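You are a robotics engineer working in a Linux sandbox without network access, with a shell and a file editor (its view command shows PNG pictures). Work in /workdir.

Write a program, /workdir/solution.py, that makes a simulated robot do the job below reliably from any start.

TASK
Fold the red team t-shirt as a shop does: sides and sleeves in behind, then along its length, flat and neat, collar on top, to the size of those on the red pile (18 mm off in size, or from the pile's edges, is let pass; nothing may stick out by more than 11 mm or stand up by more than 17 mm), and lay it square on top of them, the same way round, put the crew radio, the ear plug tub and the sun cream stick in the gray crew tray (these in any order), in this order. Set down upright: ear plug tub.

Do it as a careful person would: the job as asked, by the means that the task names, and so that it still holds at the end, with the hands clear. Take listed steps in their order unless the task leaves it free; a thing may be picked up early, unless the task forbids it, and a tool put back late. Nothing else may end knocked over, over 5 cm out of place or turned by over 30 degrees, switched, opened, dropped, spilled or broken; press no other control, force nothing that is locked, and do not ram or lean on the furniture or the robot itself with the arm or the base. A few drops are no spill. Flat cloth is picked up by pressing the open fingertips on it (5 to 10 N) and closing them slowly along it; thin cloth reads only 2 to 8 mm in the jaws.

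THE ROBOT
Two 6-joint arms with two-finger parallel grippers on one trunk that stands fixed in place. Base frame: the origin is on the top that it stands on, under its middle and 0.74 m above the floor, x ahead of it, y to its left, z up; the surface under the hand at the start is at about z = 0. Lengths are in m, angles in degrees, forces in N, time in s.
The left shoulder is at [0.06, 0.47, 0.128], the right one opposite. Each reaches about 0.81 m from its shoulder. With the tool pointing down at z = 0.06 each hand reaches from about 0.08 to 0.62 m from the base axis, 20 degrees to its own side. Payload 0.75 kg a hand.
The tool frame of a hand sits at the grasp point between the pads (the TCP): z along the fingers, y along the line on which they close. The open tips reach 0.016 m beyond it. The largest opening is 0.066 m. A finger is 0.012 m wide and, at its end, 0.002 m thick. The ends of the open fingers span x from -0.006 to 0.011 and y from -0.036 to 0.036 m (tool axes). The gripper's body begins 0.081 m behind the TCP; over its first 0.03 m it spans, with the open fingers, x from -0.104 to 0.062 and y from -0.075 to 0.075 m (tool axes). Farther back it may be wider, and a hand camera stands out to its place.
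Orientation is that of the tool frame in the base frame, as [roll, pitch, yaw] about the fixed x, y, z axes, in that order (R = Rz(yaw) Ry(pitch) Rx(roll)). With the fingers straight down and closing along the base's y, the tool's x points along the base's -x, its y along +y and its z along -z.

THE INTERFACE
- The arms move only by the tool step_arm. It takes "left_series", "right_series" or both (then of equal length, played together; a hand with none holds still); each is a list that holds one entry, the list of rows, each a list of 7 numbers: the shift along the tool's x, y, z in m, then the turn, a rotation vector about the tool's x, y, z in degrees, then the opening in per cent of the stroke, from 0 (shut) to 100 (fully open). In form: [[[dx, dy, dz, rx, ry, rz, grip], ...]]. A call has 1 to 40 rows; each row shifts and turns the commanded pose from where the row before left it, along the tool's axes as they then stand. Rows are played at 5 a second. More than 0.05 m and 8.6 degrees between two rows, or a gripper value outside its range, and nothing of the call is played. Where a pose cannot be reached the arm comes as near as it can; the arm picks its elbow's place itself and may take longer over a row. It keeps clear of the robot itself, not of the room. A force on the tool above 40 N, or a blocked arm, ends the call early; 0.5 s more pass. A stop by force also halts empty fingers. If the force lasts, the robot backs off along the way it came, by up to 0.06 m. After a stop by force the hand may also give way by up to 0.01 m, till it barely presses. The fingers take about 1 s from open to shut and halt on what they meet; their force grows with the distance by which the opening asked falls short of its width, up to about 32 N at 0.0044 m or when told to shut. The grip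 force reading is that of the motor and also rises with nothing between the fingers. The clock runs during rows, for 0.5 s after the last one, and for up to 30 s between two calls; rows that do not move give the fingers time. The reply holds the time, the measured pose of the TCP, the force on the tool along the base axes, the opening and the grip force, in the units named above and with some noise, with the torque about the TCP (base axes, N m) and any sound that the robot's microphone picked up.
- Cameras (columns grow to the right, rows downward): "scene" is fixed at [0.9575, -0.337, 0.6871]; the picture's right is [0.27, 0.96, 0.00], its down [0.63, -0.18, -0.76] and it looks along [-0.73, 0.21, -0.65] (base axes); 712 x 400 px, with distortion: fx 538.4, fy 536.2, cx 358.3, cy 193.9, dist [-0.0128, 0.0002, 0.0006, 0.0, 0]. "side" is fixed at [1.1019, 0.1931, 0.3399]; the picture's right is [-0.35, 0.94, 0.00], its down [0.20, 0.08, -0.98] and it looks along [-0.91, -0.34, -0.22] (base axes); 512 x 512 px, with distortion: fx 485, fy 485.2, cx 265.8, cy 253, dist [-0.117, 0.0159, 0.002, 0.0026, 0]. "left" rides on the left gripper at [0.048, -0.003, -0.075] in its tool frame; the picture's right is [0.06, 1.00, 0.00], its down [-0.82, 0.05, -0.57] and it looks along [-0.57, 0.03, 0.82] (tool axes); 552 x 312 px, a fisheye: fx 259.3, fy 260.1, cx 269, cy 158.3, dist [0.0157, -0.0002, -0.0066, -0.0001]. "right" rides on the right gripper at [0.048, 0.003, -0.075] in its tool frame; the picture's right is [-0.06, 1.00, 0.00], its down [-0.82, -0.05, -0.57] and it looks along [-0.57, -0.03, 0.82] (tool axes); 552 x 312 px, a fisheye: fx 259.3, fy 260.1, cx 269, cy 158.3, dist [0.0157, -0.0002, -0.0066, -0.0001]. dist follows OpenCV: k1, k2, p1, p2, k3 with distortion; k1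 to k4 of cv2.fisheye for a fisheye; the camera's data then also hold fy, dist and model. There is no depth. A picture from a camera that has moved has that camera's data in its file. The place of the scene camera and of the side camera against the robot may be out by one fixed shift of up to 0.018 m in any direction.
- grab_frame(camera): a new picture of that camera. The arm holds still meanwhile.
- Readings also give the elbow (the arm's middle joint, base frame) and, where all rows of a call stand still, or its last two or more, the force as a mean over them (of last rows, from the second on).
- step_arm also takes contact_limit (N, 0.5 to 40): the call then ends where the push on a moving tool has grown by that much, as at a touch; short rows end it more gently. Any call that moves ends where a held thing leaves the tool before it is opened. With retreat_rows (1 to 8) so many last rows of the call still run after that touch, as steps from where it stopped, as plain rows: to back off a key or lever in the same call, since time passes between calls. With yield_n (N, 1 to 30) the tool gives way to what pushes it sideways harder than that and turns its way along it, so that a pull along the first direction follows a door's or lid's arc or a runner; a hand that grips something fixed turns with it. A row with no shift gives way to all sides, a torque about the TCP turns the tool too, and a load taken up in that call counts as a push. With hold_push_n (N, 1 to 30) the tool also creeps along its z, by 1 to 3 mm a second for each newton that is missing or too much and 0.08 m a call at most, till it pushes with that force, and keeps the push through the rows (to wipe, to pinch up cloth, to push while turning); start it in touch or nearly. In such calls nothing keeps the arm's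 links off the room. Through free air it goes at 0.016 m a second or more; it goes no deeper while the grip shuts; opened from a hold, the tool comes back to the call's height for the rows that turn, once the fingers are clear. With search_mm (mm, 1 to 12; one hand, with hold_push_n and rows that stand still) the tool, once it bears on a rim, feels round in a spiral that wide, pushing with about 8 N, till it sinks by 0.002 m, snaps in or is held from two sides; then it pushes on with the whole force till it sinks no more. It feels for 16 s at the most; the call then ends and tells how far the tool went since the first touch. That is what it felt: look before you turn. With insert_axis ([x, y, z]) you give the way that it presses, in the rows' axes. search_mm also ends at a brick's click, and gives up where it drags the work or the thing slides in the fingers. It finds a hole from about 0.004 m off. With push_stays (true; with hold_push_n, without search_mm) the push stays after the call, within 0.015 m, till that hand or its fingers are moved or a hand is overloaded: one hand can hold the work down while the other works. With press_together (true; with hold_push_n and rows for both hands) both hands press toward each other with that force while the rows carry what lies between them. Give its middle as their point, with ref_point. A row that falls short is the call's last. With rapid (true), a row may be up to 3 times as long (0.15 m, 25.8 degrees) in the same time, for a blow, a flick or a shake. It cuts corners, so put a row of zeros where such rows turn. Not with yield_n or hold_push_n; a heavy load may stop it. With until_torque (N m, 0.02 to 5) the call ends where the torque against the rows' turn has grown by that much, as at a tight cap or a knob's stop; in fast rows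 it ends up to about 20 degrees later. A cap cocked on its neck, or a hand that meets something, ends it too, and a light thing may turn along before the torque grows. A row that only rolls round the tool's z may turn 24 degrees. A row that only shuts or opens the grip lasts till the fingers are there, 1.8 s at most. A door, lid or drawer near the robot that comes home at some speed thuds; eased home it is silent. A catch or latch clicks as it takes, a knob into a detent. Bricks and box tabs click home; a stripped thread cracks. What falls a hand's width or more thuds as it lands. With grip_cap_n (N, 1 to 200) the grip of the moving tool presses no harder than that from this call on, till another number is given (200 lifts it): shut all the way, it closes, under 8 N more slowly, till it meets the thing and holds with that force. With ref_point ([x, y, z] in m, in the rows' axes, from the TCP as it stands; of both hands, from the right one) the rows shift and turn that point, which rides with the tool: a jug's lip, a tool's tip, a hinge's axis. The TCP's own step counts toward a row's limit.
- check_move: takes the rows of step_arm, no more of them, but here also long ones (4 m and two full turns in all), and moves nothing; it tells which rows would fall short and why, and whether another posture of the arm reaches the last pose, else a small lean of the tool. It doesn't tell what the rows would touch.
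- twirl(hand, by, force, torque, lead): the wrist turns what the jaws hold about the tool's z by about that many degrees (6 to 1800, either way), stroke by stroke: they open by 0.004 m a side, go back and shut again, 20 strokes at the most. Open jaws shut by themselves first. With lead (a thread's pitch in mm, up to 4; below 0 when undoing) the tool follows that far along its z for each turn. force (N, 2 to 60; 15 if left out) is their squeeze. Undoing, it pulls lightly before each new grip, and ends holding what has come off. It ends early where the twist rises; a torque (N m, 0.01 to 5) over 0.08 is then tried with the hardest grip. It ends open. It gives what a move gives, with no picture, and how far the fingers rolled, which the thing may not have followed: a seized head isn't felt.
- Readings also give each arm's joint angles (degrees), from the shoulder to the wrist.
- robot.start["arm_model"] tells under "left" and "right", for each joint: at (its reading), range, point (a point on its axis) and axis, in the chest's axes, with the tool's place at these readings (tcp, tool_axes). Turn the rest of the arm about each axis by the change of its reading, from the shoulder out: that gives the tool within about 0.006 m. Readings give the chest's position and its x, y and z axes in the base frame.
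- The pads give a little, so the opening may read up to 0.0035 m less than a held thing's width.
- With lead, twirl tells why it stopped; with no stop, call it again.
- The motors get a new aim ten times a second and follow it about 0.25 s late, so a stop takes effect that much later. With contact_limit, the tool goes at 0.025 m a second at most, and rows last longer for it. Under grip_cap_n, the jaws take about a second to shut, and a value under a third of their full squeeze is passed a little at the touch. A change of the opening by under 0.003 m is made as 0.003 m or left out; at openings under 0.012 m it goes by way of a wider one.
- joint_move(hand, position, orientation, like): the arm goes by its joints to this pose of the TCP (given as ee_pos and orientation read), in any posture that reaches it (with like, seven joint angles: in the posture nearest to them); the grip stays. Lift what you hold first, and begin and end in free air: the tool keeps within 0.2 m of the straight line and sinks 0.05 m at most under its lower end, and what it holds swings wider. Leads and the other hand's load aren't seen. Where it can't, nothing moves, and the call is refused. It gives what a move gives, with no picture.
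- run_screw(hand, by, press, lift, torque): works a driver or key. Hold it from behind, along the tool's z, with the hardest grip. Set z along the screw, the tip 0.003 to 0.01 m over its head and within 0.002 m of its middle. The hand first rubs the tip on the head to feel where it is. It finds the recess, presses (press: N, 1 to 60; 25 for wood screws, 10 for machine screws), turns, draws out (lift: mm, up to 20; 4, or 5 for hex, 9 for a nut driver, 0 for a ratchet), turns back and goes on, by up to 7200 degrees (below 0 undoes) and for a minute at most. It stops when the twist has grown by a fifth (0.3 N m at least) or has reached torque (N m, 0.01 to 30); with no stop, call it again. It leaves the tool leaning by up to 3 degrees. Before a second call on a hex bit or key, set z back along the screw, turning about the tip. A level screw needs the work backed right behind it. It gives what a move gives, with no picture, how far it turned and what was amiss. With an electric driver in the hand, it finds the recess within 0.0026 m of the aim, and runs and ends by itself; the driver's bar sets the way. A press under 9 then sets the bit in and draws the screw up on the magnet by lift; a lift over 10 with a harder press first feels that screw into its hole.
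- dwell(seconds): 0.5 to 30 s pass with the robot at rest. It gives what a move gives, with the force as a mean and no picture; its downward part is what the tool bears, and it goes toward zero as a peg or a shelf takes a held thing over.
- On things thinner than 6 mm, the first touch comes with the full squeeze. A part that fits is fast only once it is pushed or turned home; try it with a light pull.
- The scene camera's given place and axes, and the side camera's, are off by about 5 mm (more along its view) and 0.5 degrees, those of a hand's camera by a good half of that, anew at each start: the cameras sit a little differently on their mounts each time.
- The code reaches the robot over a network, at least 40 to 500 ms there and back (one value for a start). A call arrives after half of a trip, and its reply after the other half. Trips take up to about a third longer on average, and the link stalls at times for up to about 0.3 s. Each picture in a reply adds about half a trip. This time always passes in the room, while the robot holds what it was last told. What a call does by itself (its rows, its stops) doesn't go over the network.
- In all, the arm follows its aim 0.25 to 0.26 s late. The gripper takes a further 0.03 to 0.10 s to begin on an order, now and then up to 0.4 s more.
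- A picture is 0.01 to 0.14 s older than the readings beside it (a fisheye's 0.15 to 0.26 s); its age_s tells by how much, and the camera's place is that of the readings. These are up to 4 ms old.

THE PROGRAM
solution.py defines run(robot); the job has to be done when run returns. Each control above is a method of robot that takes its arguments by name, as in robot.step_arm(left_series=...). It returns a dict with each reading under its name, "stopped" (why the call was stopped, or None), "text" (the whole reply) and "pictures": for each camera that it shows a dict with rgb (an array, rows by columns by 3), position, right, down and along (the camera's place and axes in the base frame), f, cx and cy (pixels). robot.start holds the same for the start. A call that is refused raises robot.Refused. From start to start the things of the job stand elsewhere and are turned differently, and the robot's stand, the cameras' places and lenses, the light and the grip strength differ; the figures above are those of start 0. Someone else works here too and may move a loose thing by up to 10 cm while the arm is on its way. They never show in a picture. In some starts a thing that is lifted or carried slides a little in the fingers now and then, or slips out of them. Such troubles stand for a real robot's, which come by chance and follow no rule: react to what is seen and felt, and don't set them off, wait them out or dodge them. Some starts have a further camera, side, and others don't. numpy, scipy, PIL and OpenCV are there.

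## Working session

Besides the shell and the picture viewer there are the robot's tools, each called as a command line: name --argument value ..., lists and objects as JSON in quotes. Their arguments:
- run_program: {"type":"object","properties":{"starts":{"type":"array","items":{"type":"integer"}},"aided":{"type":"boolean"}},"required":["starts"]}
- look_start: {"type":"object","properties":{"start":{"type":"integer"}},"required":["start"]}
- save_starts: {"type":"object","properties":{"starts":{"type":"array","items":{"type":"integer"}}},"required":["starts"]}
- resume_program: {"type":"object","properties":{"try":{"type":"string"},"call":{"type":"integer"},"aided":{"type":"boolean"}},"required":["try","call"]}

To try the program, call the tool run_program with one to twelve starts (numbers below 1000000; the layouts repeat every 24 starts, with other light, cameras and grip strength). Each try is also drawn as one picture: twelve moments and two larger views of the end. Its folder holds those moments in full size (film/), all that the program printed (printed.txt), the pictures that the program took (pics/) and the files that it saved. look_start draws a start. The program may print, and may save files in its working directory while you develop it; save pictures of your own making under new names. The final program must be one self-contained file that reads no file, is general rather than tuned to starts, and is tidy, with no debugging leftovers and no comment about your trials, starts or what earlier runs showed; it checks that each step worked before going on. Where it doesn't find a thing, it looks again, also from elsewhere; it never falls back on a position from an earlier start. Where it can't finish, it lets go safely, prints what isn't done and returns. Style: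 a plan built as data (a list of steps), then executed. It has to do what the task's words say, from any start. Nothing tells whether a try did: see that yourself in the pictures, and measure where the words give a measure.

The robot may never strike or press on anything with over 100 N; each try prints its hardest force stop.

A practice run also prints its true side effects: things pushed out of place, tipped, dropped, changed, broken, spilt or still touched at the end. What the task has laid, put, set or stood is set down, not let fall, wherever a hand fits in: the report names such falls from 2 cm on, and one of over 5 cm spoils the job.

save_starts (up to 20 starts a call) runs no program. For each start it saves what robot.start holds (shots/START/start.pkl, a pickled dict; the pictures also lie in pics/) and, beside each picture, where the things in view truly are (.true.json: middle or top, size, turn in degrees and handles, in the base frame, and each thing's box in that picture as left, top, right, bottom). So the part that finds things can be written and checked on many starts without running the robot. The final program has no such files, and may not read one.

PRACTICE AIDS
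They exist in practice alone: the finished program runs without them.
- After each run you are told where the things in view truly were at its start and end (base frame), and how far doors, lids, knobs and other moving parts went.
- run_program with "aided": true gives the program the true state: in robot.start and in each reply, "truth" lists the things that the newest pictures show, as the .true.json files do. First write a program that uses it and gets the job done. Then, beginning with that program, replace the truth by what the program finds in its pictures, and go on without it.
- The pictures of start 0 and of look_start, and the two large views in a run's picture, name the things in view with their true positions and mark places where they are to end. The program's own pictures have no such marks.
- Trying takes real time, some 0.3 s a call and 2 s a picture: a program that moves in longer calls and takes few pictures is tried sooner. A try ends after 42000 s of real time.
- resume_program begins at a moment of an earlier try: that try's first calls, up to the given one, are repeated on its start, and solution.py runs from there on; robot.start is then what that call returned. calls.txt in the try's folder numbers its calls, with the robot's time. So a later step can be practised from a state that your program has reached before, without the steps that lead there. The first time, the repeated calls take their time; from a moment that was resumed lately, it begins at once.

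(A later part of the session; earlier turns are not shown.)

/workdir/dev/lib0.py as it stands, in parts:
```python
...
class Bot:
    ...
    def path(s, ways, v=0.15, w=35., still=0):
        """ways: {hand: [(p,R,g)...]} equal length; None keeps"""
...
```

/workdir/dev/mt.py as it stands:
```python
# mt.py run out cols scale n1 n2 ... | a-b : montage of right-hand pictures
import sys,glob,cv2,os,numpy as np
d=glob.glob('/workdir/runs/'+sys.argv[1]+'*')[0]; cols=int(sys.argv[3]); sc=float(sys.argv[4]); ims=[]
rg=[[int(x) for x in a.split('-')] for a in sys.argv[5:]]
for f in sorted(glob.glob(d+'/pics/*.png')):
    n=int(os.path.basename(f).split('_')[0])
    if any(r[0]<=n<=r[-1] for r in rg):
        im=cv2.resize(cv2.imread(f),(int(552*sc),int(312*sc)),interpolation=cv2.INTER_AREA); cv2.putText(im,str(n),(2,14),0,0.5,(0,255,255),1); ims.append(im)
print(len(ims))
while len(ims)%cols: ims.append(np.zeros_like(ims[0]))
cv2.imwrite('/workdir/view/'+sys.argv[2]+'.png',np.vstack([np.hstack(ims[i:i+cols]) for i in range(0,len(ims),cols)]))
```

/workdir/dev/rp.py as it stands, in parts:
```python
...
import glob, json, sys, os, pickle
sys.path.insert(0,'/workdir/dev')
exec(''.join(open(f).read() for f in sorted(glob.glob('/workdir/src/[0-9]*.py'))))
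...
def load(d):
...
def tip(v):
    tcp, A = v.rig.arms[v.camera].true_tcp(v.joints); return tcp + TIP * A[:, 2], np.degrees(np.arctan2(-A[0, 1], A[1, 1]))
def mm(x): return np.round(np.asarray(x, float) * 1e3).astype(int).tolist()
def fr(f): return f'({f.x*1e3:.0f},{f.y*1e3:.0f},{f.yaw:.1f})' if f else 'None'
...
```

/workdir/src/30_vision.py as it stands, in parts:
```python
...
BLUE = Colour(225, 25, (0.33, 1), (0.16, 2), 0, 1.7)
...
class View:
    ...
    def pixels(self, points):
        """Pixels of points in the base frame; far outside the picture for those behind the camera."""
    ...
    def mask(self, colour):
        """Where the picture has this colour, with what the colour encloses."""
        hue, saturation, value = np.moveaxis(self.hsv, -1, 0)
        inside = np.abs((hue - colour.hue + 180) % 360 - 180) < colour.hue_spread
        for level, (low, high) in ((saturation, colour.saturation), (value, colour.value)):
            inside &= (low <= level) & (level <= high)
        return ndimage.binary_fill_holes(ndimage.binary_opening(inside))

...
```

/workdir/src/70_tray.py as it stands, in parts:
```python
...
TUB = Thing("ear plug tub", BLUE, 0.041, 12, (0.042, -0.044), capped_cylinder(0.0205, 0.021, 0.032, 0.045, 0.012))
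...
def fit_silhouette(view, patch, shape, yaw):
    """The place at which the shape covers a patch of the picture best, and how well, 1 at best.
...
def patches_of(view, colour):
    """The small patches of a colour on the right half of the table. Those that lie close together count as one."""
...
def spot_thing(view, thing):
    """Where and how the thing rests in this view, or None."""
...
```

View /workdir/view/a.png

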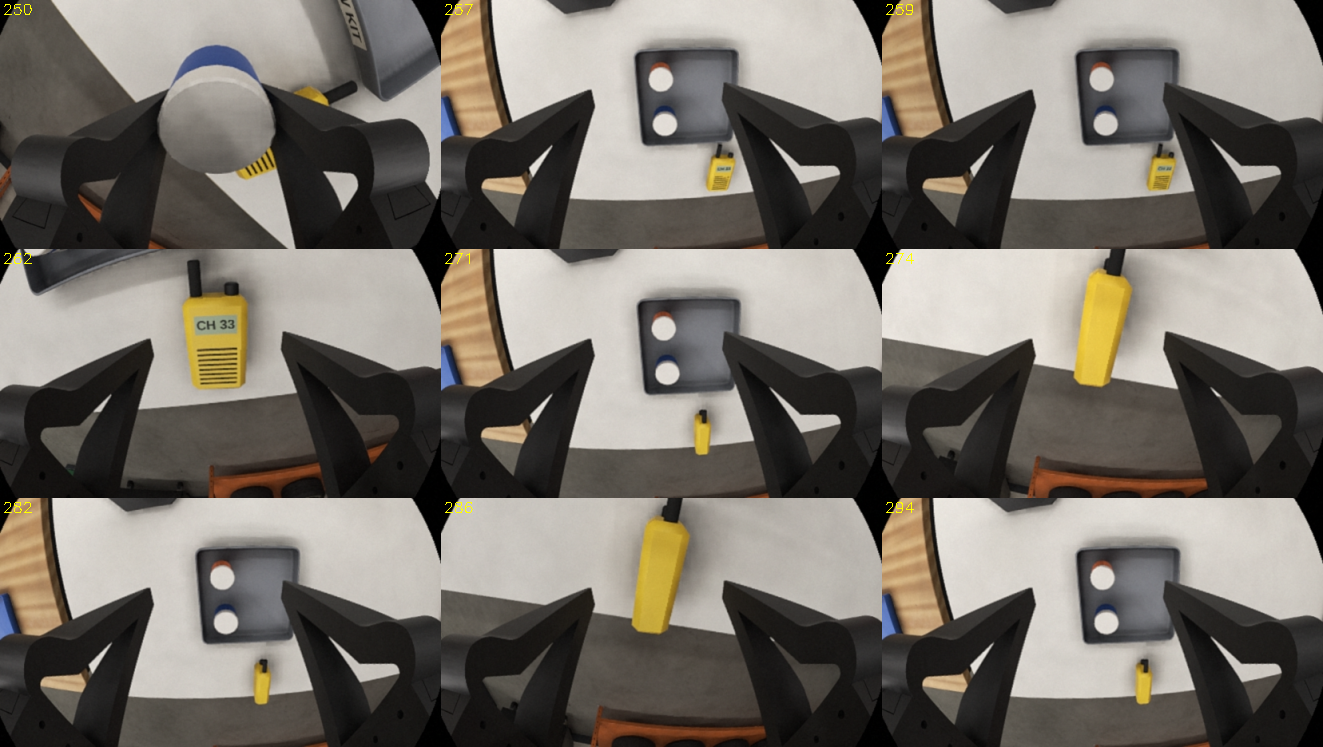

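```bash
cd /workdir && export OMP_NUM_THREADS=1; cat > dev/ts.py <<'EOF'
# ts.py run thing a-b
import sys; sys.path.insert(0,'/workdir/dev')
from rp import *
rig,views=load(glob.glob('/workdir/runs/'+sys.argv[1]+'*')[0]); th=eval(sys.argv[2]); a,b=map(int,sys.argv[3].split('-'))
for v in views:
    if a<=v.n<=b and v.camera=='right':
        p=spot_thing(v,th); t,y=tip(v); print(v.n,'tip',mm(t),round(y),'->',fr(p.frame)+' shape%d'%[s is p.shape for s in th.shapes].index(True) if p else None)
EOF
python dev/ts.py 125_start291 RADIO 223-275; sed -n '218,232p' runs/125_start291/calls.txt | tr '\n' ';'; echo; python dev/ts.py 125_start299 TUB 229-320; python dev/mt.py 125_start299 a 4 0.6 231-287
```

```text
223 tip [257, -349, 278] 0 -> (520,-220,-3.1) shape0
226 tip [463, -371, 95] 10 -> None
230 tip [497, -365, 21] 10 -> (483,-192,88.0) shape0
232 tip [497, -364, 66] 10 -> (521,-215,-2.4) shape0
239 tip [259, -348, 278] 0 -> (522,-220,-4.6) shape0
241 tip [259, -348, 278] 0 -> (521,-220,175.1) shape0
244 tip [516, -326, 96] 60 -> (518,-218,176.0) shape0
248 tip [531, -292, 12] 60 -> (537,-192,95.7) shape0
250 tip [533, -293, 58] 60 -> None
257 tip [259, -348, 279] 0 -> (521,-220,-3.2) shape0
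259 tip [259, -347, 279] 0 -> (521,-220,-3.3) shape0
262 tip [483, -217, 94] -4 -> (519,-221,175.1) shape0
271 tip [259, -352, 280] 0 -> (558,-264,15.8) shape0
274 tip [525, -272, 94] 15 -> (545,-265,172.1) shape0
218 406.8 s step_arm;219 409.4 s step_arm;220 409.5 s grab_frame;221 411.5 s step_arm;222 411.5 s grab_frame;223 414.3 s step_arm;224 415.4 s step_arm;225 415.5 s grab_frame;226 417.0 s step_arm;227 419.2 s step_arm;228 422.2 s step_arm;229 423.8 s step_arm;230 425.4 s step_arm;231 427.4 s joint_move;232 428.7 s step_arm;
229 tip [258, -351, 280] 0 -> (532,-290,0.0) shape0
231 tip [258, -351, 280] 0 -> (532,-290,0.0) shape0
234 tip [512, -321, 95] 60 -> (531,-289,0.0) shape0
238 tip [530, -288, 10] 60 -> (529,-289,0.0) shape0
240 tip [529, -287, 57] 60 -> (530,-298,270.3) shape1
247 tip [257, -347, 280] 0 -> (400,-343,189.5) shape1
250 tip [361, -347, 95] 7 -> (399,-344,179.3) shape1
254 tip [397, -345, 8] -2 -> (400,-344,179.3) shape1
256 tip [399, -344, 52] -2 -> (458,-344,-31.0) shape1
263 tip [258, -348, 282] 0 -> (344,-59,242.1) shape1
266 tip [328, -90, 96] 62 -> (339,-49,185.0) shape1
276 tip [257, -346, 280] 0 -> None
278 tip [396, -299, 259] 0 -> None
280 tip [298, -148, 281] 0 -> None
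282 tip [317, -494, 278] 0 -> None
285 tip [437, -478, 239] 80 -> None
287 tip [157, -298, 260] 0 -> None
295 tip [260, -349, 279] 0 -> None
298 tip [504, -223, 96] 3 -> None
303 tip [540, -221, 4] 0 -> None
305 tip [540, -221, 49] 0 -> None
311 tip [260, -348, 282] 0 -> None
313 tip [261, -349, 282] 0 -> None
315 tip [399, -301, 260] 0 -> None
317 tip [299, -152, 280] 0 -> None
319 tip [257, -350, 279] 0 -> None
16
```

View /workdir/view/a.png

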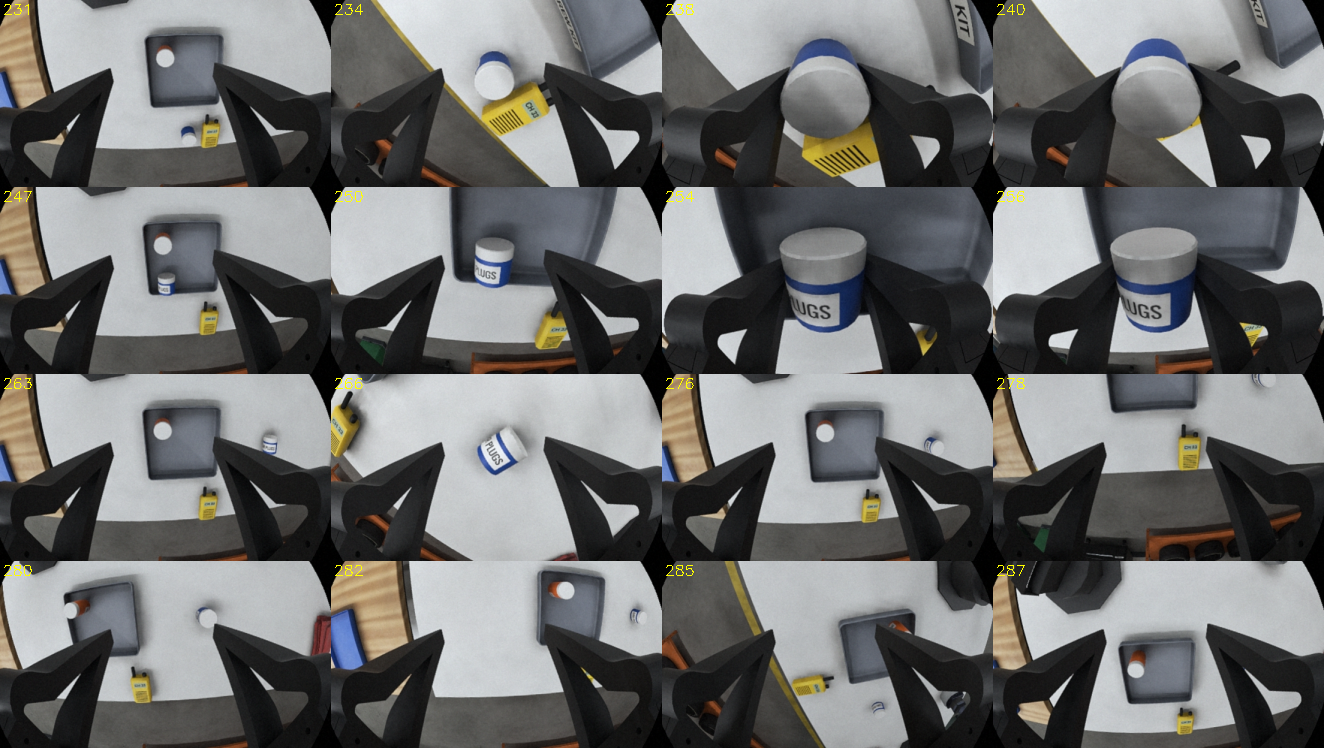

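```bash
cd /workdir && export OMP_NUM_THREADS=1
for s in 293 295 298; do echo == $s; n=$(ls runs/125_start$s/pics | grep left.png | tail -1 | cut -c1-3); python dev/ts.py 125_start$s TUB $((10#$n+18))-$((10#$n+62)); done
```

```text
== 293
262 tip [260, -351, 280] 0 -> (555,-333,0.0) shape0
264 tip [260, -351, 280] 0 -> (555,-334,0.0) shape0
267 tip [518, -342, 97] 10 -> (554,-333,0.0) shape0
276 tip [260, -352, 279] 0 -> (519,-375,0.0) shape0
279 tip [485, -383, 96] 10 -> (519,-374,0.0) shape0
283 tip [520, -376, 13] 10 -> (519,-376,0.0) shape0
285 tip [520, -377, 59] 10 -> (512,-384,215.9) shape1
292 tip [258, -352, 280] 0 -> (376,-393,0.0) shape0
294 tip [259, -352, 281] 0 -> (376,-394,0.0) shape0
297 tip [481, -250, 95] 20 -> None
301 tip [517, -236, 5] 20 -> None
303 tip [515, -237, 49] 20 -> None
== 295
246 tip [258, -352, 278] 0 -> (526,-326,0.0) shape0
248 tip [259, -352, 279] 0 -> (525,-326,0.0) shape0
252 tip [489, -334, 95] 10 -> (525,-327,0.0) shape0
260 tip [258, -352, 279] 0 -> (567,-406,0.0) shape0
263 tip [528, -414, 98] 10 -> (564,-404,0.0) shape0
268 tip [564, -405, 11] 10 -> (564,-405,0.0) shape0
270 tip [564, -406, 60] 10 -> (557,-411,214.4) shape1
276 tip [258, -353, 279] 0 -> (430,-391,0.0) shape0
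278 tip [258, -353, 280] 0 -> (430,-391,0.0) shape0
282 tip [555, -244, 95] 0 -> None
286 tip [591, -245, 6] -2 -> None
288 tip [590, -246, 47] -2 -> None
== 298
229 tip [261, -350, 280] 0 -> (478,-323,0.0) shape0
231 tip [262, -350, 280] 0 -> (479,-324,0.0) shape0
234 tip [446, -331, 95] 10 -> (478,-324,0.0) shape0
243 tip [260, -349, 279] 0 -> (525,-356,0.0) shape0
246 tip [490, -362, 95] 10 -> (524,-356,0.0) shape0
250 tip [527, -355, 12] 10 -> (523,-356,0.0) shape0
252 tip [527, -355, 58] 10 -> (517,-363,220.1) shape1
259 tip [260, -350, 282] 0 -> (378,-394,0.0) shape0
261 tip [260, -350, 282] 0 -> (378,-394,0.0) shape0
264 tip [501, -222, 95] 9 -> None
269 tip [537, -217, 5] 6 -> None
271 tip [536, -217, 49] 6 -> None
```

```bash
cd /workdir && export OMP_NUM_THREADS=1; sed -n 1,95p src/30_vision.py; cat > /tmp/m.py <<'EOF'
import sys; sys.path.insert(0,'/workdir/dev')
from rp import *
rig,views=load('/workdir/runs/125_start299'); ims=[]
for v in views:
    if 276<=v.n<=285:
        p=v.pixels(np.array([[.337,-.046,.02]]))[0].astype(int); m=v.mask(BLUE); sl=np.s_[max(0,p[1]-30):max(0,p[1]-30)+60,p[0]-30:p[0]+30]
        print(v.n,m[sl].sum(),[(int(x.sum()),round(fit_silhouette(v,x,TUB.shapes[0],0)[1],2)) for x in patches_of(v,BLUE)])
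        ims.append(cv2.resize(np.vstack([v.rgb[sl][...,::-1],np.repeat(m[sl][...,None],3,2).astype(np.uint8)*255]),None,fx=3,fy=3,interpolation=0))
cv2.imwrite('/workdir/view/a.png',np.hstack(ims))
EOF
python /tmp/m.py
```

```text
# ---------------------------------------------------------------- pictures

Colour = namedtuple("Colour", "hue hue_spread saturation value dark_channel contrast")
RED = Colour(-3, 13, (0.36, 1), (0.15, 2), 1, 1.25)
ORANGE = Colour(18, 7, (0.5, 1), (0.25, 2), 2, 1.7)
YELLOW = Colour(49, 10, (0.45, 1), (0.3, 2), 2, 1.3)
BLUE = Colour(225, 25, (0.33, 1), (0.16, 2), 0, 1.7)
GRAY = Colour(222, 45, (0.04, 0.25), (0.22, 0.8), 1, 1.15)


class View:
    """A picture with its camera, whose place is corrected by what is known of the errors."""

    def __init__(self, rig, camera, picture):
        self.rig, self.camera, self.picture = rig, camera, picture
        rgb = cv2.GaussianBlur(picture["rgb"].astype(np.float32), (0, 0), 0.8)
        self.rgb = rgb / np.median(rgb[rgb.min(-1) >= np.percentile(rgb.min(-1), 85)], 0)   # the table is white
        self.hsv = cv2.cvtColor(self.rgb, cv2.COLOR_RGB2HSV)
        self.given = (np.asarray(picture["position"], float),
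                      np.column_stack([picture["right"], picture["down"], picture["along"]]))
        if camera in HANDS:
            arm = rig.arms[camera]
            tcp, axes = arm.read(rig.reply)
            self.joints = arm.inverse(tcp, axes)
            self.given = axes.T @ (self.given[0] - tcp), axes.T @ self.given[1]
        self.focal = np.array([picture["f"], picture.get("fy", picture["f"])])
        self.centre = np.array([picture["cx"], picture["cy"]])
        self.lens = np.asarray(picture.get("dist", np.zeros(5)), float)
        self.fisheye = picture.get("model") == "fisheye"

    def place(self, errors=None):
        """The camera's true position and axes."""
        position, axes = self.given
        if self.camera not in HANDS:
            errors = self.rig.scene_errors if errors is None else errors
            return position + errors[:3], axes @ turn(errors[3:])
        arm = self.rig.arms[self.camera]
        errors = arm.errors if errors is None else errors
        tcp, tool = arm.true_tcp(self.joints, errors)
        return tcp + tool @ (position + errors[9:12]), tool @ turn(errors[12:15]) @ axes

    def rays(self, pixels):
        """Unit rays through pixels, in the camera's axes."""
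        flat = (np.asarray(pixels, float).reshape(-1, 2) - self.centre) / self.focal
        if not len(flat):
            return np.zeros((0, 3))
        if not self.fisheye:
            flat = cv2.undistortPoints(flat[:, None], np.eye(3), self.lens)[:, 0]
            return unit(np.c_[flat, np.ones(len(flat))])
        angle = radius = np.linalg.norm(flat, axis=1)
        for _ in range(6):
            angle = radius / np.polyval([*self.lens[3::-1], 1], angle ** 2)
        return np.c_[unit(flat) * np.sin(angle)[:, None], np.cos(angle)]

    def pixels(self, points):
        """Pixels of points in the base frame; far outside the picture for those behind the camera."""
        position, axes = self.place()
        own = (np.asarray(points, float) - position) @ axes
        angle = np.arctan2(np.linalg.norm(own[..., :2], axis=-1), own[..., 2])[..., None]
        if self.fisheye:
            flat = unit(own[..., :2]) * angle * np.polyval([*self.lens[3::-1], 1], angle ** 2)
        else:
            k1, k2, p1, p2, k3 = self.lens
            a, b = np.moveaxis(own[..., :2] / np.maximum(own[..., 2:], 1e-3), -1, 0)
            r2 = a * a + b * b
            gain = np.polyval([k3, k2, k1, 1], r2)
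            flat = np.stack([a * gain + 2 * p1 * a * b + p2 * (r2 + 2 * a * a),
                             b * gain + 2 * p2 * a * b + p1 * (r2 + 2 * b * b)], -1)
        return np.where(angle < (1.3 if self.fisheye else 0.85), flat * self.focal + self.centre, -1e4)

    def on_level(self, rays, z, errors=None):
        """Where rays meet the level z."""
        position, axes = self.place(errors)
        rays = rays @ axes.T
        return position[:2] + rays[:, :2] * ((z - position[2]) / np.minimum(rays[:, 2], -0.02))[:, None]

    def sample(self, image, points):
        """Values of an image of this view at points of the base frame; 0 outside it."""
        pixels = self.pixels(points).astype(np.float32)
        return cv2.remap(image.astype(np.float32), pixels[..., 0], pixels[..., 1], cv2.INTER_LINEAR)

    def pale(self):
        return (self.hsv[..., 1] < 0.2) & (self.hsv[..., 2] > 0.45)

    def mask(self, colour):
        """Where the picture has this colour, with what the colour encloses."""
        hue, saturation, value = np.moveaxis(self.hsv, -1, 0)
        inside = np.abs((hue - colour.hue + 180) % 360 - 180) < colour.hue_spread
        for level, (low, high) in ((saturation, colour.saturation), (value, colour.value)):
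            inside &= (low <= level) & (level <= high)
        return ndimage.binary_fill_holes(ndimage.binary_opening(inside))

    def edge(self, colour):
        """Pixels, to a fraction, where a colour ends against something paler, and their outward ways."""
        mask = self.mask(colour)
276 67 [(67, np.float64(0.27))]
278 0 []
280 35 []
282 34 []
285 0 [][ WARN:0@2.437] global loadsave.cpp:1063 imwrite_ Unsupported depth image for selected encoder is fallbacked to CV_8U.
```

View /workdir/view/a.png

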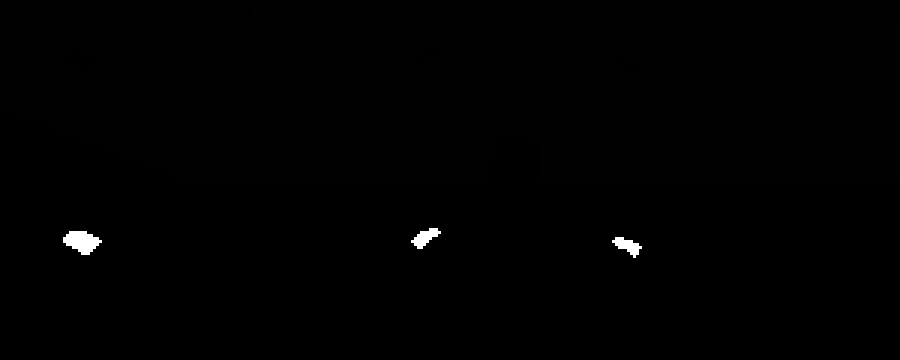

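```bash
cd /workdir && ls && ls src dev && wc -l src/*
```

```text
__pycache__
dev
pics
runs
shots
solution.py
src
src_old1
src_old10
src_old11
src_old2
src_old3
src_old4
src_old5
src_old6
src_old7
src_old8
src_old9
start0
view
dev:
a1.py
a10.py
a11.py
a12.py
a13.py
a14.py
a15.py
a2.py
a3.pkl
a3.py
a4.py
a5.py
a6.py
a7.py
a8.py
a9.py
b.sh
cam.py
dbg.py
dr.py
dry.py
dv.py
e1.py
e10.py
e11.py
e12.py
e13.py
e14.py
e15.py
e16.py
e17.py
e18.py
e19.py
e2.py
e20.py
e21.py
e22.py
e23.py
e24.py
e25.py
e26.py
e27.py
e28.py
e29.py
e3.py
e30.py
e31.py
e32.py
e4.py
e40.py
e41.py
e5.py
e6.py
e7.py
e8.py
e9.py
ed.py
en.py
ev.py
feas.py
final_077.py
final_087.py
final_096.py
final_099.py
final_125.py
fl.py
fold_common.py
fs.py
fu.py
fv.py
go.sh
hw.py
kin.py
l5.py
l5.sh
l6.py
l7.py
lc.py
lg.sh
lib0.py
lo.py
lp.py
mkst.py
mkst2.py
mont.py
mt.py
off.py
pileo.py
pq.py
pu.py
pv.py
reg.py
rg.py
rp.py
runner.py
rv.py
sh.py
sh2.py
sl.py
sm.py
so.py
sp.py
states.pkl
sv.py
t1.py
t2.py
t3.py
t4.py
t5.py
t6.py
t7.py
t8.py
t9.py
tl.py
top.py
tr.py
tr097.py
truth.py
ts.py
tub90.pkl
tub91.pkl
tub93.pkl
two.py
wd.py
x_f.py
x_lay.py
x_lay2.py
x_lay3.py
x_lay4.py
x_lay5.py
x_nochk.py
x_p.py
x_rel.py
x_rel2.py
x_res.py
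x_res2.py
x_sm.py
x_sm2.py
x_split.py
x_stick.py
x_top.py
x_tub.py
xl.sh

src:
00_head.py
10_geometry.py
20_arm.py
30_vision.py
40_calibrate.py
50_fold.py
60_pile.py
70_tray.py
80_plan.py
90_run.py
   27 src/00_head.py
   81 src/10_geometry.py
  205 src/20_arm.py
  206 src/30_vision.py
  162 src/40_calibrate.py
  160 src/50_fold.py
  240 src/60_pile.py
  305 src/70_tray.py
   34 src/80_plan.py
   33 src/90_run.py
 1453 total
```

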